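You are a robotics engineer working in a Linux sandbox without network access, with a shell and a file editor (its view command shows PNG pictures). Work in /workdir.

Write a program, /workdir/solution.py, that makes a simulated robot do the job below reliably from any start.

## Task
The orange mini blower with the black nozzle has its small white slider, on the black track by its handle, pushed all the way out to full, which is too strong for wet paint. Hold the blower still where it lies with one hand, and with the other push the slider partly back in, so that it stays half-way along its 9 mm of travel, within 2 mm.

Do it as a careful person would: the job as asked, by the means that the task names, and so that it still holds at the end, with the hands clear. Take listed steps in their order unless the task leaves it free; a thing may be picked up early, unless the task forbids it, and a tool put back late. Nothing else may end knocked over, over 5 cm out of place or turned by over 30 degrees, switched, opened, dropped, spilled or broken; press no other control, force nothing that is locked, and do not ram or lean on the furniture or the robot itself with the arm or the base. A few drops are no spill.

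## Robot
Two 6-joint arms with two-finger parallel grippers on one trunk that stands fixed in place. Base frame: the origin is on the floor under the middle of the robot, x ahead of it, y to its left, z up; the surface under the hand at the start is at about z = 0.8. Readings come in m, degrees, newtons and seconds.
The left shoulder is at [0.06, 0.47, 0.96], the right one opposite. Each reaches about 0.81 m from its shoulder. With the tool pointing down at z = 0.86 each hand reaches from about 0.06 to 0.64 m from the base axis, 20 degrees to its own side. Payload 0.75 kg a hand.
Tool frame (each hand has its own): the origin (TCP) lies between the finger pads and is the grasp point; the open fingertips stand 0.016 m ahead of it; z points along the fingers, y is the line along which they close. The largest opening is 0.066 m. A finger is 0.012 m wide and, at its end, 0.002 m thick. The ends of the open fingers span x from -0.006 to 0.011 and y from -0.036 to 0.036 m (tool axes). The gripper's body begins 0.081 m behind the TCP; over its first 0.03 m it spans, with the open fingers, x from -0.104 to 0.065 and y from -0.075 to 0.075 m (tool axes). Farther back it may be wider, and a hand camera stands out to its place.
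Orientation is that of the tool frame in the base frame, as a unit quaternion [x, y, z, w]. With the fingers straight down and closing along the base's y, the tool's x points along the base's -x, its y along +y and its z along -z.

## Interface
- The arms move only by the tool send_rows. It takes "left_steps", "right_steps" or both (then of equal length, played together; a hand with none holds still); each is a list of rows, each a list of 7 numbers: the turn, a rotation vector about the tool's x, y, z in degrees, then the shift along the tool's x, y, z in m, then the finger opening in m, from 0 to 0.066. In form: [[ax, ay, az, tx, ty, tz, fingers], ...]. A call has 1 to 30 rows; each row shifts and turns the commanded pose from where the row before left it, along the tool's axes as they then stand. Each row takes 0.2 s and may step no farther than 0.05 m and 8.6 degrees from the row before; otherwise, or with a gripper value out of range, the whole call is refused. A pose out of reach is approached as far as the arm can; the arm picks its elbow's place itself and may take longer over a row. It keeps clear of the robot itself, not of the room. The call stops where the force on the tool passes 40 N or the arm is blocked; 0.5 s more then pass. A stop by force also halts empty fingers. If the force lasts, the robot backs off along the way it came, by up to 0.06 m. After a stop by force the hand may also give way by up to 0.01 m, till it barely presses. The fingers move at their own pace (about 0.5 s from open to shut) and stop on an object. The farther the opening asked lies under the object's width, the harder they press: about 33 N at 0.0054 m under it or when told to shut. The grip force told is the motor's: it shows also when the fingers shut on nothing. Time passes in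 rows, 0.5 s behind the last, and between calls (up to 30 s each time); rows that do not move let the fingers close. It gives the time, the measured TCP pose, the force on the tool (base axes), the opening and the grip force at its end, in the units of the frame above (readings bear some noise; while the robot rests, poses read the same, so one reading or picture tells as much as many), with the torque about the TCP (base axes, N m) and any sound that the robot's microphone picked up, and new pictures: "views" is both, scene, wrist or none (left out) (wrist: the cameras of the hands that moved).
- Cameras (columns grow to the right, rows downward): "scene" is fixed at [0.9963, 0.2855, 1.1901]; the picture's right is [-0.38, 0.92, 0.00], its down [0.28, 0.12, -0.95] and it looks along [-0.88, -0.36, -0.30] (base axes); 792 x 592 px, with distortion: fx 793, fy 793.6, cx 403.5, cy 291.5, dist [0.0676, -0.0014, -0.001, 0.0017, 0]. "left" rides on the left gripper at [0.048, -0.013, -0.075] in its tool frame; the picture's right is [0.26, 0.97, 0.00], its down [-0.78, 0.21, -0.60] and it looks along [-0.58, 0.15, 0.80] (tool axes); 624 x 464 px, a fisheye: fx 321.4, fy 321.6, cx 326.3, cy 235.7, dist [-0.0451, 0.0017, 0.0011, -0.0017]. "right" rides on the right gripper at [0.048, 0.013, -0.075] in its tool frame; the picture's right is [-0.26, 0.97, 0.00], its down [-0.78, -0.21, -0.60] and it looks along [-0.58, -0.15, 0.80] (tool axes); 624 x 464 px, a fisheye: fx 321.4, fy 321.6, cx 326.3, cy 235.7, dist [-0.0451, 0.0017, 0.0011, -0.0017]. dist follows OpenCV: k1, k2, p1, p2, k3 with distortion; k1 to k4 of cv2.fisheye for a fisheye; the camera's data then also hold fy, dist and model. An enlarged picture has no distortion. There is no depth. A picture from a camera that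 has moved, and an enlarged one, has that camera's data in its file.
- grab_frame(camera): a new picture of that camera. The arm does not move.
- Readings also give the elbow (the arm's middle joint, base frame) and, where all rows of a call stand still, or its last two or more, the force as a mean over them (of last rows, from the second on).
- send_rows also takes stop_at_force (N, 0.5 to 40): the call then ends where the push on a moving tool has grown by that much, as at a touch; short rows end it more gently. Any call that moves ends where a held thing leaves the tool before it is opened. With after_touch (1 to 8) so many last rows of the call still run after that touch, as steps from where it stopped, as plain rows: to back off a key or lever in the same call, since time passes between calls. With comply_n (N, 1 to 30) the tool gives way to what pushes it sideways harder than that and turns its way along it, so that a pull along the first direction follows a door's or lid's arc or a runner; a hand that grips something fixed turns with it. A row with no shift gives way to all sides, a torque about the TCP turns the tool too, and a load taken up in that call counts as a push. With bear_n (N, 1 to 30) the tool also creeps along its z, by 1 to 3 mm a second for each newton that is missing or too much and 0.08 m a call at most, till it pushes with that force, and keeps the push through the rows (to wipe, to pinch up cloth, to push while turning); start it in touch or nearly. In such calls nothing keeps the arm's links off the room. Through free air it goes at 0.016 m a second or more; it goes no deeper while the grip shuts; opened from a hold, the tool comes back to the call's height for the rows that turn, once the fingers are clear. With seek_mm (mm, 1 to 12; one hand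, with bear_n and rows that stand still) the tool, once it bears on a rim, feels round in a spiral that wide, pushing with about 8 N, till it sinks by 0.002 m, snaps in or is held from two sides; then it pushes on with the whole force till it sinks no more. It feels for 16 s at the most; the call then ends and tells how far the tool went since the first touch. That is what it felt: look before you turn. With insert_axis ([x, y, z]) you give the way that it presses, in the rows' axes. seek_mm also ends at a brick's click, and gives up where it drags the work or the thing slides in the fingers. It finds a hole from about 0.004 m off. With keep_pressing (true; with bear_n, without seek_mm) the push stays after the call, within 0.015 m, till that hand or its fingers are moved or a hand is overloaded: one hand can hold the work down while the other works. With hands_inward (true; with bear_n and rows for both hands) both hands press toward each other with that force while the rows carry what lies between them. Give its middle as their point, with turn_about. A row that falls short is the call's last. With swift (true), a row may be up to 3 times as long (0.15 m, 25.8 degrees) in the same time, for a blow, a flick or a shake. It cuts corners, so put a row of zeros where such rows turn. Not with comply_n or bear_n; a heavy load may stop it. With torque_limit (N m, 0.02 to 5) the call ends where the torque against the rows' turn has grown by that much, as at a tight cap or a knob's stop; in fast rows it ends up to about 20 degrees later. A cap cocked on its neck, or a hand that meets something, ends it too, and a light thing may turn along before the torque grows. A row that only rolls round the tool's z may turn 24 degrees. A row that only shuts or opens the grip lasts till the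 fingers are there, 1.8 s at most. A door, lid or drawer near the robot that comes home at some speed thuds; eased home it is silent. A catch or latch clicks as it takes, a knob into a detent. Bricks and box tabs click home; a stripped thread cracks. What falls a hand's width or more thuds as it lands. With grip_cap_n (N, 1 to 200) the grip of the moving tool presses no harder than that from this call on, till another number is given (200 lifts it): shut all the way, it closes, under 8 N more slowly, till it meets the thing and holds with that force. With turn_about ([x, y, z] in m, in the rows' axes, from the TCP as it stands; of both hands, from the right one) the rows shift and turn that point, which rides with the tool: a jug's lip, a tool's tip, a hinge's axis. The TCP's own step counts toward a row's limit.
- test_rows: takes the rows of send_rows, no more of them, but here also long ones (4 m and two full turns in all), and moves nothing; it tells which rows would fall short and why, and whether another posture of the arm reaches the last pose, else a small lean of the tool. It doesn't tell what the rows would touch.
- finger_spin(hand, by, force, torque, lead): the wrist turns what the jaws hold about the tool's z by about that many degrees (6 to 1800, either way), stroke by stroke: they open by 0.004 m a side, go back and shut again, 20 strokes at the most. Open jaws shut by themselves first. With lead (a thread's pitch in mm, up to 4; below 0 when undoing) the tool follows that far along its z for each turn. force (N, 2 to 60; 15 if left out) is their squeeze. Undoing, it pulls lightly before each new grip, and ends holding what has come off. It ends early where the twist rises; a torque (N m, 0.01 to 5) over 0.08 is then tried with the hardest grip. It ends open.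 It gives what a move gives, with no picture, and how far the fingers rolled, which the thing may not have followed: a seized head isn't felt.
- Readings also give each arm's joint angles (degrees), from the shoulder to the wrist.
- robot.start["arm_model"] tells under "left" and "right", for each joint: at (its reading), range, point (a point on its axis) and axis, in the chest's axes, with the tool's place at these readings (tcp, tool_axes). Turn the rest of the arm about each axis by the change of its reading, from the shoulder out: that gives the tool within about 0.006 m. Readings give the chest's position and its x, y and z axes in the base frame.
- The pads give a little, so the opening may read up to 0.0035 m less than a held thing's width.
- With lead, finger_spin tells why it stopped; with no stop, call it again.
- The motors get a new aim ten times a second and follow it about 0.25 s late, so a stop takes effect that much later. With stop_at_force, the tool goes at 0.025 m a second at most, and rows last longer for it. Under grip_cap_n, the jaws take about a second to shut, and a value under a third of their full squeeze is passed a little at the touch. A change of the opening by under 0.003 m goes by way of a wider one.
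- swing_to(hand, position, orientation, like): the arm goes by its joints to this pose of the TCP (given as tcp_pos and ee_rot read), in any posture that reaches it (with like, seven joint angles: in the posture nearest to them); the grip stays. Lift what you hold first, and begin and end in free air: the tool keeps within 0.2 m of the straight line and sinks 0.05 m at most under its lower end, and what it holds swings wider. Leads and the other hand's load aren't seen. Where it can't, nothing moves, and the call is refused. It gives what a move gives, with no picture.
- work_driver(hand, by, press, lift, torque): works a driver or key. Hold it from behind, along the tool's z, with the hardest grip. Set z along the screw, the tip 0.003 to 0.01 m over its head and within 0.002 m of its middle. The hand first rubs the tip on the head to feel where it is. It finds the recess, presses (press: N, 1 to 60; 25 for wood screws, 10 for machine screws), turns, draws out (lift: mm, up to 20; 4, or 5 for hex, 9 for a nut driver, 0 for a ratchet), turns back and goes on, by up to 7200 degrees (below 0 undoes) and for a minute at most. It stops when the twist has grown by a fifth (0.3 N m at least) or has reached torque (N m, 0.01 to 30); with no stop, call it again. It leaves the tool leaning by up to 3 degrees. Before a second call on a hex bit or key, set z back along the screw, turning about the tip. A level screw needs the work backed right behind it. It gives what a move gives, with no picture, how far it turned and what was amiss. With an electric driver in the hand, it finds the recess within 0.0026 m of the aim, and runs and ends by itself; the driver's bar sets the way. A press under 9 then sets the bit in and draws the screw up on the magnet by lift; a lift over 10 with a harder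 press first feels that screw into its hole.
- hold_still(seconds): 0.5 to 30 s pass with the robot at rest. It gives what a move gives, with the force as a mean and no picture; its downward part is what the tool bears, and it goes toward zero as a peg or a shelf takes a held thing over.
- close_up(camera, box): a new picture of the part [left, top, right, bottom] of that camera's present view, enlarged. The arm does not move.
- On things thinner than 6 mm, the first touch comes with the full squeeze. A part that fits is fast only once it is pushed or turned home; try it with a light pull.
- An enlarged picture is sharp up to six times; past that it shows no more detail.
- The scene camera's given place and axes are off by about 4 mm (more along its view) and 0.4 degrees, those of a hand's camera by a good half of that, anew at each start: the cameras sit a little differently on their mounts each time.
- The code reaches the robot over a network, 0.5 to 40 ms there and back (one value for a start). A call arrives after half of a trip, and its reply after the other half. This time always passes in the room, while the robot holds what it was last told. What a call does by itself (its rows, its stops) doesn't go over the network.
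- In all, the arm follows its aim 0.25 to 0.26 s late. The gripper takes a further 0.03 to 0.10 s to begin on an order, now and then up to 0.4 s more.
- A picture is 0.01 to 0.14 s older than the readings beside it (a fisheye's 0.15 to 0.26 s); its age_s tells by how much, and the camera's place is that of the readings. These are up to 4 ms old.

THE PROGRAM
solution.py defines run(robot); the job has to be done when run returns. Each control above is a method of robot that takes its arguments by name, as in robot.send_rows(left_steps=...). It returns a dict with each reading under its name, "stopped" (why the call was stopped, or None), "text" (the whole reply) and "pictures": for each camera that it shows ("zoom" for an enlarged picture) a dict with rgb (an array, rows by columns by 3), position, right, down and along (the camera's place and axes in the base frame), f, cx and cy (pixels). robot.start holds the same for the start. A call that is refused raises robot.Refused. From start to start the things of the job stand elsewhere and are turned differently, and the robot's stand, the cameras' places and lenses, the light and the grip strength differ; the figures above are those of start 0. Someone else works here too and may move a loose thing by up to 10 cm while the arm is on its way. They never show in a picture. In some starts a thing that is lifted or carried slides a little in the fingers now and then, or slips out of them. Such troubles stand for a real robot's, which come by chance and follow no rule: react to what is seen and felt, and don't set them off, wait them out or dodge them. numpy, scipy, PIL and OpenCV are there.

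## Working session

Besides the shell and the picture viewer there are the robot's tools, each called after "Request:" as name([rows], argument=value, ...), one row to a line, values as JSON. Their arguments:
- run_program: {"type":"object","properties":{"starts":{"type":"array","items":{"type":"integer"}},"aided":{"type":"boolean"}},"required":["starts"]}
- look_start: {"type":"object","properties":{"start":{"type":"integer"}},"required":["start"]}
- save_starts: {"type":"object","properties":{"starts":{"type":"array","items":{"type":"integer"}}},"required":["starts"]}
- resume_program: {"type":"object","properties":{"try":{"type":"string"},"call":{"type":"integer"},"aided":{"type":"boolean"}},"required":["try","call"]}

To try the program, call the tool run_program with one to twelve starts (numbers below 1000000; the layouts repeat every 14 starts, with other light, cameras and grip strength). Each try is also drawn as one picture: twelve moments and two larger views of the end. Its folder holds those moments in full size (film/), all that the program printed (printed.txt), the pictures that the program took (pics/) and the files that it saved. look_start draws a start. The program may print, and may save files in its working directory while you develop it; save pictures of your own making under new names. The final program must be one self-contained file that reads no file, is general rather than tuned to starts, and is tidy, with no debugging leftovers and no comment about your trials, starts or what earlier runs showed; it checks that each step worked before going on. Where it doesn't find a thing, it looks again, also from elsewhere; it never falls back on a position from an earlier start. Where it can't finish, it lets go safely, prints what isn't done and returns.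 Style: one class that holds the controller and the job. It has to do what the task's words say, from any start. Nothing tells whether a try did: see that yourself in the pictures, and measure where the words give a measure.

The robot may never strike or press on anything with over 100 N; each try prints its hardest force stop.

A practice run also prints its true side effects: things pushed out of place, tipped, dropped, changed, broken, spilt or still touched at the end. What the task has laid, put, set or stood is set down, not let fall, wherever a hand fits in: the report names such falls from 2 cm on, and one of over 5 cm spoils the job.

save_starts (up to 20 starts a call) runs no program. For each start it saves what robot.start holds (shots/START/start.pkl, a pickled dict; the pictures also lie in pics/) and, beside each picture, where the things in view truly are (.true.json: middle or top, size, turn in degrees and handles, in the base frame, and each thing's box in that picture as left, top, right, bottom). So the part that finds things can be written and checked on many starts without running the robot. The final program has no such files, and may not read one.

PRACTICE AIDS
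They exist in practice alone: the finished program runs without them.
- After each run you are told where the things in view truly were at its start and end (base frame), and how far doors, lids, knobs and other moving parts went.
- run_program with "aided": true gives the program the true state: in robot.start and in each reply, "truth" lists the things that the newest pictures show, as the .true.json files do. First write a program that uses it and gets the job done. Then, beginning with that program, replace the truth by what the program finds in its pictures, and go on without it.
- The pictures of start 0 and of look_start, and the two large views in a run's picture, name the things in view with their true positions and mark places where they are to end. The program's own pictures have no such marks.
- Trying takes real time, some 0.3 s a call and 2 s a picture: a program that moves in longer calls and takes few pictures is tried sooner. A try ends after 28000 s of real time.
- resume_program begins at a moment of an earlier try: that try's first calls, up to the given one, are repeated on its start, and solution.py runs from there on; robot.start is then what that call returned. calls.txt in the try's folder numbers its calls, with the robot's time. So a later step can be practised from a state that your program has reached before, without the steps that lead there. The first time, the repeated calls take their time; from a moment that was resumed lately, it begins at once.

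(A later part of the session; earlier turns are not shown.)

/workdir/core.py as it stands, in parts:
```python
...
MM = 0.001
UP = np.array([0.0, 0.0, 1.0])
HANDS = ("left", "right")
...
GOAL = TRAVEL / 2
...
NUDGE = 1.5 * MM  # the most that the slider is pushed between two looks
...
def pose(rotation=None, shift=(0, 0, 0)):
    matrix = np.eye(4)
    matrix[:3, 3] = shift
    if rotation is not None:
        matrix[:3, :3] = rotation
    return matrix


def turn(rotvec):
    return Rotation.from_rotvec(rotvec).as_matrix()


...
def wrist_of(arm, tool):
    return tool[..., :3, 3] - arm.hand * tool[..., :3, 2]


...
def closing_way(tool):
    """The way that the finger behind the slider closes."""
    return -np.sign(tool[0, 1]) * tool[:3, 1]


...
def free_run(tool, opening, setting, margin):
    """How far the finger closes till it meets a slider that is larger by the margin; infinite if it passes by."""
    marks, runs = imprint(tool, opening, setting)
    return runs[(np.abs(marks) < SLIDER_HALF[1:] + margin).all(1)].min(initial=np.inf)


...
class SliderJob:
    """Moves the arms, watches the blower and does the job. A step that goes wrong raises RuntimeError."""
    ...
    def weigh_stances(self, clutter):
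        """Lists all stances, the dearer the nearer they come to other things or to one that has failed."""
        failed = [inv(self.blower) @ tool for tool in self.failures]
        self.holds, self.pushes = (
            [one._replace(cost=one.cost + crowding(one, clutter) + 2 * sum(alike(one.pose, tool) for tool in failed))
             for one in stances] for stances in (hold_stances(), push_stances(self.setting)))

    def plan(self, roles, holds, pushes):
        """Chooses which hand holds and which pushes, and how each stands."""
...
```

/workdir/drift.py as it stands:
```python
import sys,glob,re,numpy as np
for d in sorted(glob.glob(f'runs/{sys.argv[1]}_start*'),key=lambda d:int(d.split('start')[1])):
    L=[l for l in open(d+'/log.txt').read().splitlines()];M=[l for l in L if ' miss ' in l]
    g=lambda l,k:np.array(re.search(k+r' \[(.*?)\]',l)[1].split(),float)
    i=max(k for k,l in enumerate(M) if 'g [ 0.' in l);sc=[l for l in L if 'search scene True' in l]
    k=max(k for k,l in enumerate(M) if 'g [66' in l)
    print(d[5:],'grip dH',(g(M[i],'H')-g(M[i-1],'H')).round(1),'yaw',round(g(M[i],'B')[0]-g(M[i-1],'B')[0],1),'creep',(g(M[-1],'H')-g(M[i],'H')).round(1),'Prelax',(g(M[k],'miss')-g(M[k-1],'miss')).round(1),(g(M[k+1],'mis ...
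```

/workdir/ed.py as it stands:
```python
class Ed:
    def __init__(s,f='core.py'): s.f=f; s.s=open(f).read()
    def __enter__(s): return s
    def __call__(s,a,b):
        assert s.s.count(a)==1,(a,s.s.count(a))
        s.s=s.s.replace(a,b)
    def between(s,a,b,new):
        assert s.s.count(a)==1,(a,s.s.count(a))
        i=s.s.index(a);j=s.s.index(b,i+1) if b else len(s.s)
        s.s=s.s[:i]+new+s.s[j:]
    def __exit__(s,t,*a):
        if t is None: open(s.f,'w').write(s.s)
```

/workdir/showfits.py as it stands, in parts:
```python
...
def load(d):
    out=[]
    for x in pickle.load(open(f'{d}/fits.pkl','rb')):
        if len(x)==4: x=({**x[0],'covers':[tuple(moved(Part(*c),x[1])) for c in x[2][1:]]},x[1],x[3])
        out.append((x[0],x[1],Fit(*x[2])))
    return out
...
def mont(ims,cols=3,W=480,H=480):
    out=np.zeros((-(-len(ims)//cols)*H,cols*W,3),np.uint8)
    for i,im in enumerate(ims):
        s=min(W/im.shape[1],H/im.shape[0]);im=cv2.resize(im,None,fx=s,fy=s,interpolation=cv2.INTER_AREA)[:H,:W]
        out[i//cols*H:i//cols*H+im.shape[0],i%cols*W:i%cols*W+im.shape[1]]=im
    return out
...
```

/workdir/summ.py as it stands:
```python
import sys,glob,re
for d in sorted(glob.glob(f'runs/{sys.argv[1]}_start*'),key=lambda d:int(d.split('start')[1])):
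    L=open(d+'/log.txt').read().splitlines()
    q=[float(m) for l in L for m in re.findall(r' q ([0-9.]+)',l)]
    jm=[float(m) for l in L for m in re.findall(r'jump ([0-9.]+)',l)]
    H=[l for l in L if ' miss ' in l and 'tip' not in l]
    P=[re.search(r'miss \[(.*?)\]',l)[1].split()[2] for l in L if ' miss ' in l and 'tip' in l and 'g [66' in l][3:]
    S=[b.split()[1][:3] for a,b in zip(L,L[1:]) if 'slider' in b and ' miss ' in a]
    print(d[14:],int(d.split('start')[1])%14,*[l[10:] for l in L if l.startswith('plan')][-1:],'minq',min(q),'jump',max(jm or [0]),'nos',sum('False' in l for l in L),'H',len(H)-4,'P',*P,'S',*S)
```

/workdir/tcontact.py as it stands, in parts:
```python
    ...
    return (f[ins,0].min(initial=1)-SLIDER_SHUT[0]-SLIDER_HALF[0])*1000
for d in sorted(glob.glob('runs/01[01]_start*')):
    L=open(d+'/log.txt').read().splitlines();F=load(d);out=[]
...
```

Request:
run_program(starts=[47,49,51,45,53,54,55,44])

```text
start 47: the program ran to its end; ended at 89 s after 71 calls; force stops 0; side effects: none; picture: runs/017_start47/film.png
truly, at the start (base frame, m): mini blower middle [0.44, -0.101, 0.824], turned -126.0 degrees; blower switch middle [0.429, -0.164, 0.843], slid to 0.009 (shut 0.0, open 0.009); blower cord middle [0.509, 0.111, 0.807]; wet coaster middle [0.645, 0.155, 0.863], turned 110.0 degrees; yoghurt pot middle [0.645, 0.155, 0.83], turned 30.0 degrees; mouth tube middle [0.671, -0.029, 0.811], turned -86.0 degrees; yoghurt pot middle [0.607, -0.378, 0.83], turned 170.0 degrees; wet coaster middle [0.635, 0.285, 0.863], turned 70.0 degrees; yoghurt pot middle [0.635, 0.285, 0.83], turned 30.0 degrees; oval painting middle [0.672, -0.368, 0.863], turned -105.0 degrees
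truly, at the end (base frame, m): mini blower middle [0.441, -0.102, 0.824], turned -125.0 degrees; blower switch middle [0.432, -0.162, 0.843], slid to 0.0048 (shut 0.0, open 0.009); blower cord middle [0.51, 0.11, 0.807]; wet coaster middle [0.645, 0.155, 0.863], turned 110.0 degrees; yoghurt pot middle [0.607, -0.378, 0.83], turned 170.0 degrees; wet coaster middle [0.635, 0.285, 0.863], turned 70.0 degrees; yoghurt pot middle [0.645, 0.155, 0.83], turned 30.0 degrees; yoghurt pot middle [0.635, 0.285, 0.83], turned 30.0 degrees; oval painting middle [0.672, -0.368, 0.863], turned -105.0 degrees; yoghurt pot middle [0.706, -0.266, 0.83], turned -70.0 degrees; mouth tube middle [0.671, -0.029, 0.811], turned -86.0 degrees
truly, parts that move: blower switch slides from 0 (shut) to 9 (open) mm: 9 at the start, 4.8 to 9 on the way, 4.8 at the end
Done: the slider is 4.9 mm out; half-way is 4.5 mm.

start 49: the program ran to its end; ended at 98 s after 77 calls; force stops 0; side effects: none; picture: runs/017_start49/film.png
truly, at the start (base frame, m): mini blower middle [0.441, -0.1, 0.824], turned 154.0 degrees; blower switch middle [0.377, -0.1, 0.843], slid to 0.009 (shut 0.0, open 0.009); blower cord middle [0.473, 0.207, 0.807]; wet coaster middle [0.595, 0.205, 0.863], turned 110.0 degrees; mouth tube middle [0.621, 0.022, 0.811], turned -86.0 degrees; yoghurt pot middle [0.595, 0.205, 0.83], turned 30.0 degrees; yoghurt pot middle [0.557, -0.327, 0.83], turned 170.0 degrees; wet coaster middle [0.585, 0.335, 0.863], turned 70.0 degrees; yoghurt pot middle [0.585, 0.335, 0.83], turned 30.0 degrees; oval painting middle [0.622, -0.318, 0.863], turned -105.0 degrees; yoghurt pot middle [0.656, -0.216, 0.83], turned -70.0 degrees
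truly, at the end (base frame, m): mini blower middle [0.441, -0.1, 0.824], turned 154.0 degrees; blower switch middle [0.38, -0.101, 0.843], slid to 0.0049 (shut 0.0, open 0.009); blower cord middle [0.473, 0.207, 0.807]; yoghurt pot middle [0.557, -0.327, 0.83], turned 170.0 degrees; wet coaster middle [0.595, 0.205, 0.863], turned 110.0 degrees; yoghurt pot middle [0.595, 0.205, 0.83], turned 30.0 degrees; oval painting middle [0.622, -0.318, 0.863], turned -105.0 degrees; wet coaster middle [0.585, 0.335, 0.863], turned 70.0 degrees; yoghurt pot middle [0.585, 0.335, 0.83], turned 30.0 degrees; yoghurt pot middle [0.656, -0.216, 0.83], turned -70.0 degrees; mouth tube middle [0.621, 0.022, 0.811], turned -86.0 degrees
truly, parts that move: blower switch slides from 0 (shut) to 9 (open) mm: 9 at the start, 4.9 to 9 on the way, 4.9 at the end
Done: the slider is 4.9 mm out; half-way is 4.5 mm.

start 51: the program ran to its end; ended at 96 s after 77 calls; force stops 0; side effects: none; picture: runs/017_start51/film.png
truly, at the start (base frame, m): mini blower middle [0.437, -0.171, 0.824], turned 123.0 degrees; blower switch middle [0.383, -0.137, 0.843], slid to 0.009 (shut 0.0, open 0.009); blower cord middle [0.492, 0.125, 0.806]; wet coaster middle [0.595, 0.155, 0.863], turned 110.0 degrees; yoghurt pot middle [0.595, 0.155, 0.83], turned 30.0 degrees; mouth tube middle [0.621, -0.029, 0.811], turned -86.0 degrees; wet coaster middle [0.585, 0.285, 0.863], turned 70.0 degrees; yoghurt pot middle [0.585, 0.285, 0.83], turned 30.0 degrees; yoghurt pot middle [0.557, -0.378, 0.83], turned 170.0 degrees; oval painting middle [0.622, -0.368, 0.863], turned -105.0 degrees
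truly, at the end (base frame, m): mini blower middle [0.438, -0.169, 0.824], turned 125.0 degrees; blower switch middle [0.385, -0.14, 0.843], slid to 0.0046 (shut 0.0, open 0.009); blower cord middle [0.492, 0.126, 0.806]; wet coaster middle [0.595, 0.155, 0.863], turned 110.0 degrees; yoghurt pot middle [0.557, -0.378, 0.83], turned 170.0 degrees; yoghurt pot middle [0.595, 0.155, 0.83], turned 30.0 degrees; wet coaster middle [0.585, 0.285, 0.863], turned 70.0 degrees; oval painting middle [0.622, -0.368, 0.863], turned -105.0 degrees; yoghurt pot middle [0.585, 0.285, 0.83], turned 30.0 degrees; yoghurt pot middle [0.656, -0.266, 0.83], turned -70.0 degrees; mouth tube middle [0.621, -0.029, 0.811], turned -86.0 degrees; blower plug middle [0.532, 0.49, 0.845], turned -90.0 degrees
truly, parts that move: blower switch slides from 0 (shut) to 9 (open) mm: 9 at the start, 4.6 to 9 on the way, 4.6 at the end
Done: the slider is 4.5 mm out; half-way is 4.5 mm.

start 45: the program ran to its end; ended at 93 s after 69 calls; force stops 0; side effects: none; picture: runs/017_start45/film.png
truly, at the start (base frame, m): mini blower middle [0.45, -0.168, 0.824], turned 10.0 degrees; blower switch middle [0.503, -0.132, 0.843], slid to 0.009 (shut 0.0, open 0.009); yoghurt pot middle [0.557, -0.378, 0.83], turned 170.0 degrees; oval painting middle [0.622, -0.368, 0.863], turned -105.0 degrees; blower cord middle [0.506, 0.114, 0.809]; yoghurt pot middle [0.656, -0.266, 0.83], turned -70.0 degrees; wet coaster middle [0.595, 0.155, 0.863], turned 110.0 degrees; yoghurt pot middle [0.595, 0.155, 0.83], turned 30.0 degrees; mouth tube middle [0.621, -0.029, 0.811], turned -86.0 degrees; wet coaster middle [0.585, 0.285, 0.863], turned 70.0 degrees; yoghurt pot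 middle [0.585, 0.285, 0.83], turned 30.0 degrees; spare paint cup middle [0.556, -0.639, 0.824], turned -90.0 degrees
truly, at the end (base frame, m): mini blower middle [0.45, -0.169, 0.824], turned 8.0 degrees; blower switch middle [0.499, -0.135, 0.843], slid to 0.0044 (shut 0.0, open 0.009); blower cord middle [0.506, 0.114, 0.809]; wet coaster middle [0.595, 0.155, 0.863], turned 110.0 degrees; yoghurt pot middle [0.557, -0.378, 0.83], turned 170.0 degrees; yoghurt pot middle [0.595, 0.155, 0.83], turned 30.0 degrees; wet coaster middle [0.585, 0.285, 0.863], turned 70.0 degrees; oval painting middle [0.622, -0.368, 0.863], turned -105.0 degrees; yoghurt pot middle [0.585, 0.285, 0.83], turned 30.0 degrees; yoghurt pot middle [0.656, -0.266, 0.83], turned -70.0 degrees; mouth tube middle [0.621, -0.029, 0.811], turned -86.0 degrees
truly, parts that move: blower switch slides from 0 (shut) to 9 (open) mm: 9 at the start, 4.4 to 9 on the way, 4.4 at the end
Done: the slider is 4.5 mm out; half-way is 4.5 mm.

start 53: the program ran to its end; ended at 77 s after 67 calls; force stops 0; side effects: none; picture: runs/017_start53/film.png
truly, at the start (base frame, m): mini blower middle [0.332, 0.024, 0.824], turned 54.0 degrees; blower switch middle [0.345, 0.087, 0.843], slid to 0.009 (shut 0.0, open 0.009); wet coaster middle [0.585, 0.335, 0.863], turned 70.0 degrees; yoghurt pot middle [0.585, 0.335, 0.83], turned 30.0 degrees; wet coaster middle [0.595, 0.205, 0.863], turned 110.0 degrees; blower cord middle [0.47, 0.191, 0.806]; blower plug middle [0.532, 0.54, 0.845], turned -90.0 degrees; yoghurt pot middle [0.595, 0.205, 0.83], turned 30.0 degrees; spinner plug middle [0.625, 0.54, 0.845], turned -90.0 degrees; spinner knob middle [0.743, 0.415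, 0.844], turned to 0.0 degrees (shut 0.0, open 90.0); mouth tube middle [0.621, 0.021, 0.811], turned -86.0 degrees; spinner cord middle [0.753, 0.513, 0.809]; yoghurt pot middle [0.557, -0.328, 0.83], turned 170.0 degrees
truly, at the end (base frame, m): mini blower middle [0.333, 0.025, 0.824], turned 54.0 degrees; blower switch middle [0.342, 0.084, 0.843], slid to 0.0046 (shut 0.0, open 0.009); blower cord middle [0.47, 0.191, 0.806]; wet coaster middle [0.595, 0.205, 0.863], turned 110.0 degrees; yoghurt pot middle [0.595, 0.205, 0.83], turned 30.0 degrees; wet coaster middle [0.585, 0.335, 0.863], turned 70.0 degrees; yoghurt pot middle [0.557, -0.328, 0.83], turned 170.0 degrees; yoghurt pot middle [0.585, 0.335, 0.83], turned 30.0 degrees; oval painting middle [0.622, -0.318, 0.863], turned -105.0 degrees; yoghurt pot middle [0.656, -0.216, 0.83], turned -70.0 degrees; mouth tube middle [0.621, 0.021, 0.811], turned -86.0 degrees; blower plug middle [0.532, 0.54, 0.845], turned -90.0 degrees
truly, parts that move: blower switch slides from 0 (shut) to 9 (open) mm: 9 at the start, 4.6 to 9 on the way, 4.6 at the end; spinner knob turns from 0 (shut) to 90 (open) degrees: 0 at the start, 0 to 0 on the way, 0 at the end
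Done: the slider is 4.5 mm out; half-way is 4.5 mm.

start 54: the program ran to its end; ended at 89 s after 71 calls; force stops 0; side effects: none; picture: runs/017_start54/film.png
truly, at the start (base frame, m): mini blower middle [0.386, -0.126, 0.824], turned 9.0 degrees; blower switch middle [0.44, -0.09, 0.843], slid to 0.009 (shut 0.0, open 0.009); blower cord middle [0.494, 0.107, 0.806]; yoghurt pot middle [0.557, -0.377, 0.83], turned 170.0 degrees; oval painting middle [0.622, -0.368, 0.863], turned -105.0 degrees; wet coaster middle [0.595, 0.155, 0.863], turned 110.0 degrees; yoghurt pot middle [0.595, 0.155, 0.83], turned 30.0 degrees; yoghurt pot middle [0.656, -0.266, 0.83], turned -70.0 degrees; wet coaster middle [0.585, 0.285, 0.863], turned 70.0 degrees; yoghurt pot middle [0.585, 0.285, 0.83], turned 30.0 degrees; mouth tube middle [0.621, -0.028, 0.811], turned -86.0 degrees; cup of white paint middle [0.628, -0.636, 0.824], turned -50.0 degrees
truly, at the end (base frame, m): mini blower middle [0.388, -0.126, 0.824], turned 9.0 degrees; blower switch middle [0.436, -0.09, 0.843], slid to 0.0046 (shut 0.0, open 0.009); blower cord middle [0.494, 0.107, 0.806]; wet coaster middle [0.595, 0.155, 0.863], turned 110.0 degrees; yoghurt pot middle [0.557, -0.377, 0.83], turned 170.0 degrees; yoghurt pot middle [0.595, 0.155, 0.83], turned 30.0 degrees; wet coaster middle [0.585, 0.285, 0.863], turned 70.0 degrees; yoghurt pot middle [0.585, 0.285, 0.83], turned 30.0 degrees; oval painting middle [0.622, -0.368, 0.863], turned -105.0 degrees; yoghurt pot middle [0.656, -0.266, 0.83], turned -70.0 degrees; mouth tube middle [0.621, -0.028, 0.811], turned -86.0 degrees; blower plug middle [0.532, 0.49, 0.845], turned -90.0 degrees
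truly, parts that move: blower switch slides from 0 (shut) to 9 (open) mm: 9 at the start, 4.6 to 9 on the way, 4.6 at the end
Done: the slider is 4.6 mm out; half-way is 4.5 mm.

start 55: the program ran to its end; ended at 90 s after 71 calls; force stops 0; side effects: none; picture: runs/017_start55/film.png
truly, at the start (base frame, m): mini blower middle [0.377, -0.136, 0.824], turned -156.0 degrees; blower switch middle [0.335, -0.184, 0.843], slid to 0.009 (shut 0.0, open 0.009); blower cord middle [0.45, 0.066, 0.807]; wet coaster middle [0.595, 0.105, 0.863], turned 110.0 degrees; yoghurt pot middle [0.557, -0.428, 0.83], turned 170.0 degrees; yoghurt pot middle [0.595, 0.105, 0.83], turned 30.0 degrees; oval painting middle [0.622, -0.418, 0.863], turned -105.0 degrees; mouth tube middle [0.621, -0.079, 0.811], turned -86.0 degrees; wet coaster middle [0.585, 0.235, 0.863], turned 70.0 degrees; yoghurt pot middle [0.585, 0.235, 0.83], turned 30.0 degrees; yoghurt pot middle [0.656, -0.316, 0.83], turned -70.0 degrees; spare paint cup middle [0.556, -0.689, 0.824], turned -90.0 degrees; cup of white paint middle [0.628, -0.686, 0.824], turned -50.0 degrees
truly, at the end (base frame, m): mini blower middle [0.376, -0.137, 0.824], turned -155.0 degrees; blower switch middle [0.338, -0.184, 0.843], slid to 0.0049 (shut 0.0, open 0.009); blower cord middle [0.449, 0.067, 0.807]; wet coaster middle [0.595, 0.105, 0.863], turned 110.0 degrees; wet coaster middle [0.585, 0.235, 0.863], turned 70.0 degrees; yoghurt pot middle [0.595, 0.105, 0.83], turned 30.0 degrees; yoghurt pot middle [0.585, 0.235, 0.83], turned 30.0 degrees; yoghurt pot middle [0.557, -0.428, 0.83], turned 170.0 degrees; oval painting middle [0.622, -0.418, 0.863], turned -105.0 degrees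; yoghurt pot middle [0.656, -0.316, 0.83], turned -70.0 degrees; mouth tube middle [0.621, -0.079, 0.811], turned -86.0 degrees; blower plug middle [0.532, 0.44, 0.845], turned -90.0 degrees
truly, parts that move: blower switch slides from 0 (shut) to 9 (open) mm: 9 at the start, 4.9 to 9 on the way, 4.9 at the end
Done: the slider is 4.8 mm out; half-way is 4.5 mm.

start 44: the program ran to its end; ended at 86 s after 75 calls; force stops 0; side effects: none; picture: runs/017_start44/film.png
truly, at the start (base frame, m): mini blower middle [0.424, -0.047, 0.824], turned 177.0 degrees; blower switch middle [0.365, -0.072, 0.844], slid to 0.009 (shut 0.0, open 0.009); yoghurt pot middle [0.557, -0.327, 0.83], turned 170.0 degrees; blower cord middle [0.452, 0.224, 0.807]; oval painting middle [0.622, -0.318, 0.863], turned -105.0 degrees; wet coaster middle [0.595, 0.205, 0.863], turned 110.0 degrees; yoghurt pot middle [0.64, -0.407, 0.83], turned 50.0 degrees; yoghurt pot middle [0.656, -0.216, 0.83], turned -70.0 degrees; yoghurt pot middle [0.595, 0.205, 0.83], turned 30.0 degrees; wet coaster middle [0.585, 0.335, 0.863], turned 70.0 degrees; mouth tube middle [0.621, 0.022, 0.811], turned -86.0 degrees; yoghurt pot middle [0.585, 0.335, 0.83], turned 30.0 degrees; spare paint cup middle [0.557, -0.589, 0.824], turned -90.0 degrees; cup of white paint middle [0.628, -0.586, 0.824], turned -50.0 degrees; cup of black paint middle [0.535, -0.695, 0.843], turned -90.0 degrees; cup of magenta paint middle [0.716, -0.572, 0.824], turned -90.0 degrees
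truly, at the end (base frame, m): mini blower middle [0.424, -0.05, 0.824], turned 176.0 degrees; blower switch middle [0.368, -0.074, 0.843], slid to 0.005 (shut 0.0, open 0.009); blower cord middle [0.452, 0.224, 0.807]; wet coaster middle [0.595, 0.205, 0.863], turned 110.0 degrees; yoghurt pot middle [0.557, -0.327, 0.83], turned 170.0 degrees; yoghurt pot middle [0.595, 0.205, 0.83], turned 30.0 degrees; wet coaster middle [0.585, 0.335, 0.863], turned 70.0 degrees; oval painting middle [0.622, -0.318, 0.863], turned -105.0 degrees; yoghurt pot middle [0.585, 0.335, 0.83], turned 30.0 degrees; yoghurt pot middle [0.656, -0.216, 0.83], turned -70.0 degrees; mouth tube middle [0.621, 0.022, 0.811], turned -86.0 degrees; yoghurt pot middle [0.64, -0.407, 0.83], turned 50.0 degrees
truly, parts that move: blower switch slides from 0 (shut) to 9 (open) mm: 9 at the start, 5 to 9 on the way, 5 at the end
Done: the slider is 5.0 mm out; half-way is 4.5 mm.
```

```bash
cd /workdir && python3 drift.py 017; python3 summ.py 017
```

```text
017_start44 grip dH [ 1.  -1.8  3.5] yaw -2.6 creep [ 0.4 -0.2 -0.9] Prelax [ 0.5 -0.6  0.6] [ 0.8 -0.4  0. ] total yaw -1.5
017_start45 grip dH [-0.8 -1.2  1.4] yaw 0.6 creep [-0.2  0.1 -0.9] Prelax [-0.2 -0.9 -0.1] [0.3 0.  0. ] total yaw -2.2
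017_start47 grip dH [ 0.8 -1.   0.8] yaw -0.5 creep [0.2 0.1 0. ] Prelax [-1.2  0.5 -0.3] [-0.3 -0.4  0.2] total yaw 0.3
017_start49 grip dH [ 1.6  0.  -0.1] yaw -0.2 creep [ 0.1  0.  -0.2] Prelax [-0.9 -1.6  0. ] [0.6 0.1 0.4] total yaw -0.6
017_start51 grip dH [1.  0.9 0.8] yaw 0.8 creep [ 0.2  0.4 -0.3] Prelax [0.2 0.  0.2] [ 0.3 -0.2  0. ] total yaw 1.6
017_start53 grip dH [0.3 2.1 1.1] yaw -0.6 creep [ 0.3 -0.1 -0.5] Prelax [-0.6  0.2  0.1] [-0.9  0.9 -0.2] total yaw 0.5
017_start54 grip dH [-0.6  0.1  0.2] yaw 0.2 creep [-0.4 -0.8  0. ] Prelax [0.  0.1 0.1] [ 0.4 -0.5 -0.1] total yaw 0.4
017_start55 grip dH [-0.1 -0.1  0.7] yaw 0.0 creep [ 0.5 -0.2 -0.4] Prelax [-1.8  0.3  0.1] [0.4 0.  0. ] total yaw 0.1
44 2 left x-83 roll32 g40 skew40 rise12 tilts [36, 27] minq 0.88 jump 6.3 nos 0 H 1 P -2.4 -1.4 0.7 1.3 S 9.1 8.8 8.4 7.4 6.7 6.1 4.9
45 3 left x-80 roll40 g36 skew-10 rise12 tilts [41, 34] minq 0.75 jump 2.1 nos 0 H 1 P -0.5 -0.6 S 9.0 9.0 8.1 6.5 5.4 4.4
47 5 left x-73 roll32 g40 skew0 rise16 tilts [36, 18] minq 0.84 jump 3.7 nos 0 H 2 P -2.3 -0.3 -0.6 S 9.1 8.9 7.1 5.8 4.8
49 7 right x-71 roll25 g52 skew-20 rise16 tilts [25, 35] minq 0.8 jump 2.3 nos 0 H 4 P -2.3 -0.6 -0.6 S 9.0 8.9 8.6 6.9 6.4 4.8
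51 9 right x-55 roll24 g47 skew-20 rise28 tilts [29, 42] minq 0.89 jump 3.8 nos 0 H 1 P -4.2 -1.1 -0.9 S 8.9 8.8 8.3 7.2 6.5 5.3 5.0 5.0 4.4
53 11 right x-68 roll32 g40 skew0 rise20 tilts [36, 25] minq 0.84 jump 1.9 nos 0 H 1 P -1.6 -0.5 -0.4 S 8.9 8.9 5.3 4.5
54 12 left x-85 roll24 g50 skew-20 rise16 tilts [24, 35] minq 0.86 jump 2.8 nos 0 H 2 P 1.3 1.4 S 9.0 8.9 8.4 7.2 6.4 4.6
55 13 left x-72 roll40 g38 skew10 rise12 tilts [40, 27] minq 0.9 jump 4.7 nos 0 H 2 P -1.9 -0.3 -0.2 S 8.9 8.7 7.3 6.2 4.7
```

```bash
cd /workdir && grep -v search runs/017_start53/log.txt | tail -13 | cut -c1-130; grep cal runs/017_start53/log.txt; tail -22 runs/017_start53/calls.txt | head -9 | cut -c1-250; python3 showfits.py runs/017_start53 15 16 17; sed -i "s/01\[01\]_start/017_start/" tcontact.py; python3 tcontact.py
```

```text
 45.3 #11 l miss [  7.2  -4.5 -22.7] jump 1.1 q 0.95 0.70 g [66.  65.9] 0.1 B [55.3  0.1 -0.6] H [290.  -14.8 833.6] tip 99.0
 46.8 #12 l miss [ 2.3 -2.  -7.1] jump 0.5 q 0.96 0.67 g [66.  65.9] 0.0 B [55.3  0.2 -0.7] H [290.  -14.9 833.5] tip 15.1
 48.2 #13 l miss [ 1.  -1.3 -1.6] jump 0.3 q 0.96 0.63 g [66.  65.9] 0.0 B [55.1  0.2 -0.8] H [290.  -14.9 833.5] tip 13.8
 49.4 #14 l miss [ 0.9 -1.1 -0.5] jump 0.4 q 0.97 0.63 g [66.  65.9] 0.1 B [55.3  0.1 -0.8] H [290.  -14.9 833.4] tip 13.6
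 50.6 #15 l miss [ 0.3 -0.9 -0.4] jump 0.2 q 0.97 0.63 g [66.  65.9] 0.1 B [55.2  0.1 -0.8] H [290.  -14.9 833.4] tip 13.1
   slider 8.95
 52.3 #16 l miss [-0.6  0.  -0.6] jump 0.3 q 0.98 0.61 g [54.5 54. ] 0.0 B [55.3  0.1 -0.8] H [290.1 -14.9 833.4] tip 6.6
   slider 5.38
 53.5 #17 l miss [ 3.2  0.  -2.2] jump 0.1 q 0.98 0.60 g [50.4 50. ] 0.0 B [55.3  0.1 -0.7] H [290.1 -14.9 833.4] tip 4.7
   slider 4.52
   slider 4.53
   slider 4.53
   slider 4.72
cal left [-2.6  1.4 -0.4]
cal right [-3.  -2.1  5.2]
46 50.6 s send_rows
47 50.6 s close_up
48 52.3 s send_rows
49 52.3 s close_up
50 53.5 s send_rows
51 53.5 s close_up
52 55.6 s send_rows
53 59.1 s send_rows
54 61.4 s send_rows
017_start44 skew40 rise12 tilts [36, 27] 8.5 0.4 0.1 0.8 -0.6 0.1 | 7.5 0.5 0.4 1.2 -0.2 0.4 | 6.7 0.4 0.2 0.9 -0.4 0.2 | 6.1 0.4 0.3 1.0 -0.2 0.2
017_start45 skew-10 rise12 tilts [41, 34] 8.1 -0.1 -0.1 -0.1 -0.2 -0.1 | 6.6 0.3 0.3 0.4 0.2 0.3 | 5.4 -0.0 -0.1 -0.0 -0.2 -0.1 | 4.5 0.1 0.1 0.2 0.0 0.1
017_start47 skew0 rise16 tilts [36, 18] 7.2 0.0 0.0 0.0 0.0 -0.0 | 5.8 -0.2 -0.3 -0.3 -0.3 -0.3 | 4.9 -0.3 -0.3 -0.3 -0.3 -0.4
017_start49 skew-20 rise16 tilts [25, 35] 8.7 -0.5 -0.5 -0.3 -0.7 -0.5 | 7.0 0.6 0.6 0.8 0.5 0.6 | 6.5 -0.3 -0.3 -0.2 -0.5 -0.4 | 4.8 -0.3 -0.4 -0.1 -0.6 -0.4
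017_start51 skew-20 rise28 tilts [29, 42] 8.4 -0.2 -0.2 -0.2 -0.3 -0.2 | 7.2 -0.2 -0.3 -0.1 -0.4 -0.3 | 6.6 -0.2 -0.2 -0.1 -0.4 -0.2 | 5.3 -0.0 -0.1 0.0 -0.2 -0.1
017_start53 skew0 rise20 tilts [36, 25] 5.4 1.2 1.1 1.1 1.1 1.0 | 4.5 0.2 0.2 0.2 0.2 0.1
017_start54 skew-20 rise16 tilts [24, 35] 8.5 -0.1 -0.2 -0.0 -0.4 -0.2 | 7.3 0.6 0.6 0.7 0.4 0.6 | 6.4 -0.2 -0.3 -0.1 -0.5 -0.2 | 4.6 0.0 -0.1 0.1 -0.2 -0.1
017_start55 skew10 rise12 tilts [40, 27] 7.4 0.3 0.3 0.3 0.2 0.3 | 6.2 0.0 -0.1 -0.0 -0.2 -0.1 | 4.7 0.0 -0.0 0.1 -0.1 -0.0
```

View /workdir/v/fits.png

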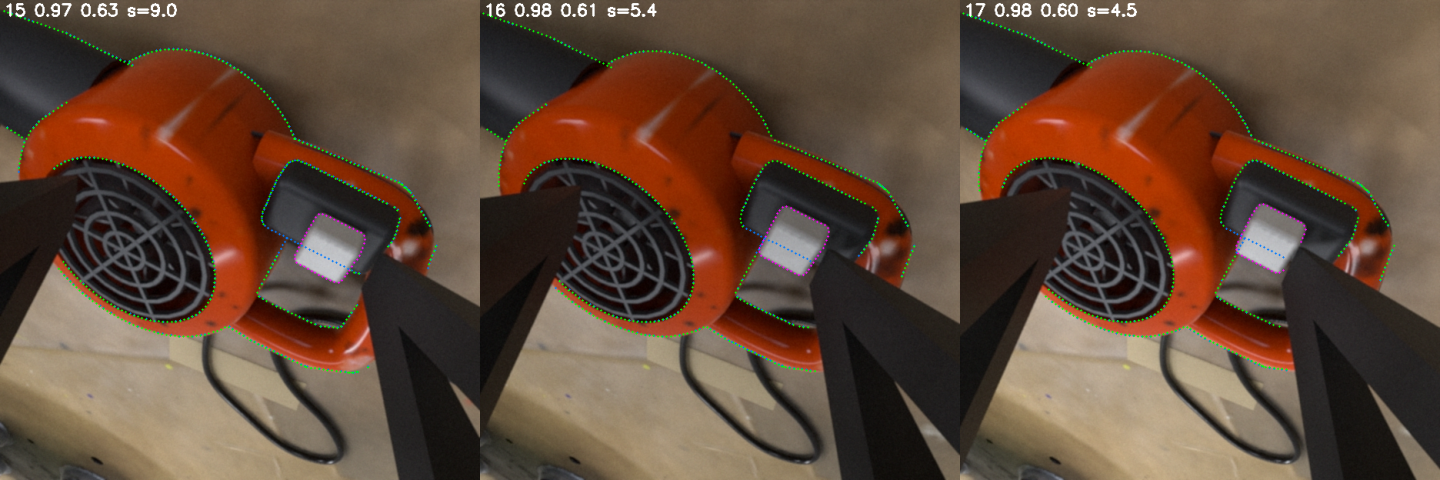

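```bash
cd /workdir && python3 - <<'E'
from ed import Ed
with Ed() as rep:
    rep("NUDGE = 1.5 * MM","NUDGE = 1.2 * MM")
    rep('''            if setting < GOAL + 0.5 * MM:
''','''            if setting < GOAL + NUDGE / 2:
''')
    rep("        for _ in range(15):","        for _ in range(20):")
    rep("min(setting - GOAL, NUDGE)","min(0.8 * (setting - GOAL), NUDGE)")
    rep('''            run = max(free_run(tool, width, setting, MM), 0) - nudge * closing_way(tool)[0]
''','''            run = max(free_run(tool, width, setting, MM), nudge * abs(closing_way(tool)[0]))
''')
E
cat > tgrid.py <<'E'
import pickle,sys
from core import *
class R: pass
r=R();r.start=pickle.load(open('shots/0/start.pkl','rb'));j=SliderJob(r);j.blower=np.eye(4);j.weigh_stances(KDTree(np.zeros((0,3))))
for x,y in product((.31,.40,.48),(-.19,-.1,.03)):
    o=[]
    for yaw in range(-180,180,30):
        j.blower=B=pose(turn(np.radians(yaw)*UP),[x,y,.8])@pose(shift=[.011,0,0]);j.blower_for=dict.fromkeys(HANDS,B)
        try: j.plan([HANDS,HANDS[::-1]],j.holds,j.pushes)
        except RuntimeError: o.append(f'{yaw}:NONE');continue
        w=closing_way(j.stance[j.pusher].pose);h=j.stance[j.holder]
        sp=min(.606-norm(wrist_of(j.arms[k],B@j.stance[k].pose)-j.arms[k].shoulder) for k in HANDS)
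        o.append(f'{j.holder[0]}{np.degrees(np.arcsin(abs(h.pose[2,1]))):.0f}/{np.degrees(np.arctan2(w[1],-w[0])):.0f}/{np.degrees(np.arcsin(w[2])):.0f}'+(f'(sp{sp*1000:.0f})' if sp<.02 else ''))
    print(x,y,*o)
E
time python3 tgrid.py
```

```text
0.31 -0.19 r16/-10/16 l40/10/12 l32/0/16 l0/10/16 l16/-20/16 l8/-10/16 l32/-10/16 r24/20/8 r16/10/12 r8/20/12 r8/-20/20 r8/-10/16
0.31 -0.1 r0/-10/16 l24/10/12 l16/10/12 l8/10/12 l24/0/16 l16/10/12 l0/10/16 r8/20/12 r16/20/12 r16/10/12 r16/10/12 r0/-10/16
0.31 0.03 l24/10/12 l16/10/12 l16/10/12 l8/20/12 l24/10/16 r24/10/12 r16/10/12 r8/10/12 r24/10/12 r16/10/12 r16/10/12 r0/10/16
0.4 -0.19 r16/0/20(sp18) r32/20/36(sp9) l32/0/16(sp11) l24/-0/16 l16/-10/16 l24/0/16 l32/-10/16 r24/10/16 r8/10/12 r0/30/12 r0/40/24 r8/-20/24
0.4 -0.1 r24/0/16 l32/20/12 l24/10/12 l16/10/12 l24/-10/16 l0/-10/16 l8/-10/16 r0/20/8 r16/10/12 r16/10/12 r8/20/16 r0/-10/16
0.4 0.03 l32/20/12 l16/20/12 l16/10/12 l0/10/16 l24/-10/16 l8/-10/16 r8/10/12 r8/10/12 r24/10/12 r16/10/12 r0/10/16 r24/-10/16
0.48 -0.19 r24/-10/32(sp10) -150:NONE -120:NONE l24/0/16(sp16) l8/-10/16 l24/0/16 l40/0/16(sp15) r24/0/20(sp14) r8/10/12 r8/30/20 r0/40/28(sp14) r16/-20/28(sp13)
0.48 -0.1 r32/-10/16 r32/-20/12(sp20) l32/0/16 l24/10/16 l16/-10/16 l0/-10/16 l24/10/12 r16/0/16 r8/10/12 r8/10/12 r0/30/16 r16/-20/16
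0.48 0.03 l32/20/8 l32/10/16 l16/10/20 l0/-10/16 l16/-10/16 l24/-0/16 r24/-10/16 r0/10/12 r24/10/12 r8/10/12 r16/-10/16 r32/-20/16
real	1m2.530s
user	1m0.013s
sys	0m2.629s
```

```bash
cd /workdir && python3 - <<'E'
from showfits import *
ims=[]
for d in ('017_start49','017_start55','017_start47'):
    F=load('runs/'+d)
    for i in (0,1): ims.append(np.ascontiguousarray(np.asarray(F[i][0]['rgb'])[...,::-1]))
cv2.imwrite('v/a.png',mont(ims,3,440,330))
E
```

```text
(no output)
```

View /workdir/v/a.png

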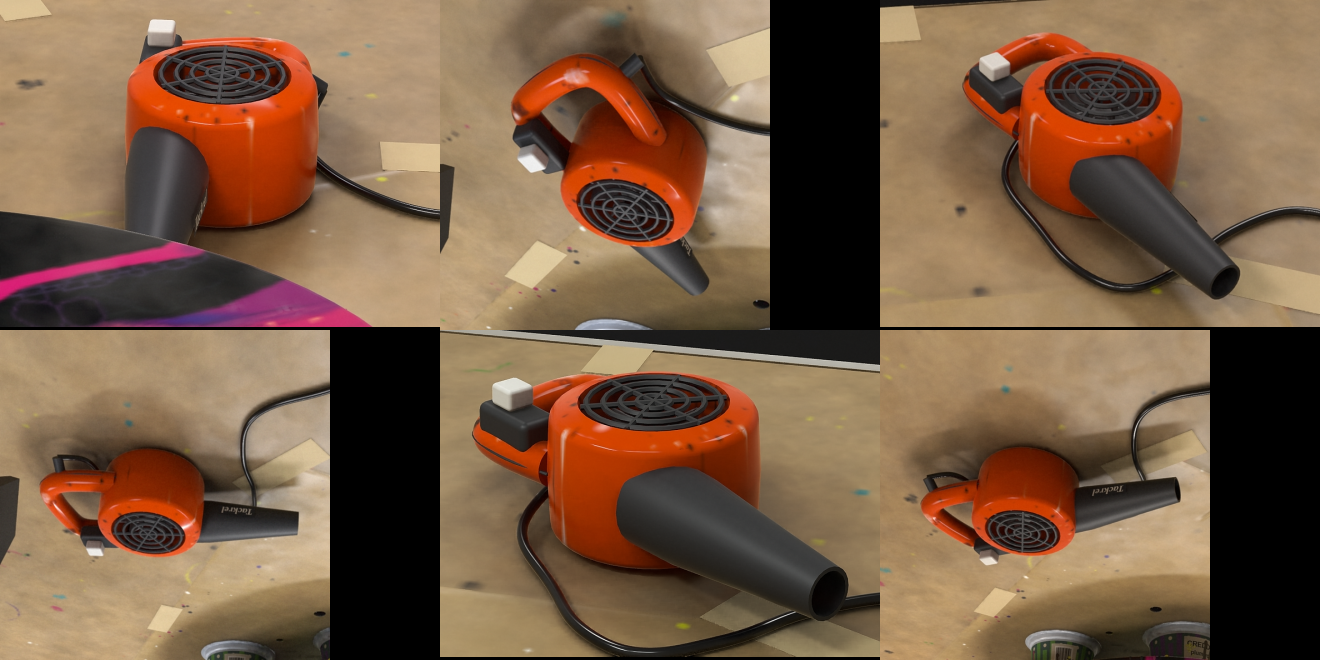

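```bash
cd /workdir && awk 'length>120{print FILENAME": "FNR}' core.py; python3 -m pyflakes core.py 2>&1 | head; python3 - <<'E'
import ast,re
s=open('/workdir/core.py').read();t=ast.parse(s)
names=[n.name for n in ast.walk(t) if isinstance(n,ast.FunctionDef)]+[x.id for n in t.body if isinstance(n,ast.Assign) for tg in n.targets for x in ast.walk(tg) if isinstance(x,ast.Name)]+[a.asname or a.name for n in t.body if isinstance(n,(ast.Import,ast.ImportFrom)) for a in n.names]
print([n for n in names if len(re.findall(r'\b'+n+r'\b',s))<2])
E
sed -n '/def come_down/,$p' core.py
```

```text
python3.13: No module named pyflakes
['__init__']
    def come_down(self, hand):
        """Nears the stance in stages, with a look after each."""
        for distance in (0.05, 0.022, 0.008):
            self.glide(hand, inv(self.at_blower[hand]) @ backed_off(self.stance[hand].pose, distance))
            self.look(hand)

    def settle(self, hand, miss_of, limits):
        """Corrects the hand's place till the miss lies within the limits."""
        for _ in range(20):
            miss, correction = miss_of(self.at_blower[hand])
            if (np.abs(miss) < limits).all():
                self.relax(hand)
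                return
            self.glide(hand, pose(shift=0.7 * correction @ self.at_blower[hand][:3, :3]), pace=3 * MM)
            self.look(hand)
        raise RuntimeError(f"the {hand} hand didn't settle at its place")

    def nozzle_miss(self, tool):
        """How far the holding hand is off along its own axes, and the same along the blower's."""
        correction = self.stance[self.holder].pose[:3, 3] - tool[:3, 3]
        return correction @ tool[:3, :3], correction

    def take_hold(self):
        hand = self.holder
        self.get_ready(self.pusher)
        self.arrive(hand)
        self.plan([(hand, self.pusher)], self.near_stance(hand, self.holds), self.pushes)
        self.opening[hand] = self.stance[hand].opening
        self.come_down(hand)
        self.settle(hand, self.nozzle_miss, np.array([3, 1.3, 2]) * MM)
        self.set_fingers(hand, self.nozzle_width() + 4 * MM)
        self.opening[hand] = 0
        self.send(hand, [[0] * 7] * 3, grip_cap_n=GRIP_N)
        self.look(hand)
        self.check_hold()

    def nozzle_width(self):
        return 2 * nozzle_radius(self.at_blower[self.holder][0, 3])

    def check_hold(self):
        if abs(self.width(self.holder) - self.nozzle_width()) > 7 * MM:
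            raise RuntimeError("the nozzle isn't between the fingers")

    def reach_slider(self):
        hand = self.pusher
        held = self.stance[self.holder]._replace(pose=self.at_blower[self.holder])
        self.arrive(hand)
        self.plan([(self.holder, hand)], [held], self.near_stance(hand, self.pushes))
        self.come_down(hand)

    def push_slider(self):
        """Sets the open fingertip behind the slider and pushes; anew if it comes near the slider's edge."""
        for _ in range(3):
            self.settle(self.pusher, lambda tool: slider_miss(tool, self.setting), np.array([2.5, 2, 1.3]) * MM)
            if self.close_finger():
                return
            self.set_fingers(self.pusher, FULLY_OPEN)
            self.look(self.pusher)
        raise RuntimeError("the fingertip doesn't stay on the slider")

    def close_finger(self):
        """Closes the finger little by little and reads the slider after each step; tells if it reached the goal."""
        hand = self.pusher
        for _ in range(20):
            setting = read_slider(*self.look(hand), self.setting)
            if setting is None:
                raise RuntimeError("the slider can't be made out")
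            self.setting = setting
            if setting < GOAL + NUDGE / 2:
                return True
            self.check_hold()
            tool, width, nudge = self.at_blower[hand], self.width(hand), min(0.8 * (setting - GOAL), NUDGE)
            if np.isinf(free_run(tool, width, setting - nudge, -MM)):
                return False
            run = max(free_run(tool, width, setting, MM), nudge * abs(closing_way(tool)[0]))
            run = min(run, free_run(tool, width, GOAL - 0.7 * TOLERANCE, MM))  # too far, whatever the reading says
            if run <= 0 or self.readings[f"{hand}_finger_force"] > PUSH_N:
                break
            self.set_fingers(hand, self.opening[hand] - 2 * run)
        raise RuntimeError("the slider doesn't follow the finger")

    def run(self):
        for attempts_left in range(ATTEMPTS, -1, -1):
            try:
                self.clear_hands()
                sightings = self.survey()
                if self.setting < GOAL + 0.7 * TOLERANCE or not attempts_left:
                    break
                self.weigh_stances(find_clutter(sightings))
                self.plan([HANDS, HANDS[::-1]], self.holds, self.pushes)
                self.take_hold()
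                self.reach_slider()
                self.push_slider()
            except (RuntimeError, self.robot.Refused) as trouble:
                print(f"Trouble: {trouble}.")
                self.failures += [self.blower @ self.stance[hand].pose for hand in list(self.at_blower)[-1:]]
        verdict = "Done" if abs(self.setting - GOAL) < TOLERANCE else "Not done"
        print(f"{verdict}: the slider is {self.setting / MM:.1f} mm out; half-way is {GOAL / MM:.1f} mm.")
        for hand in self.at_blower:
            print(f"Not done: the {hand} hand couldn't be drawn clear.")


def run(robot):
    SliderJob(robot).run()
```

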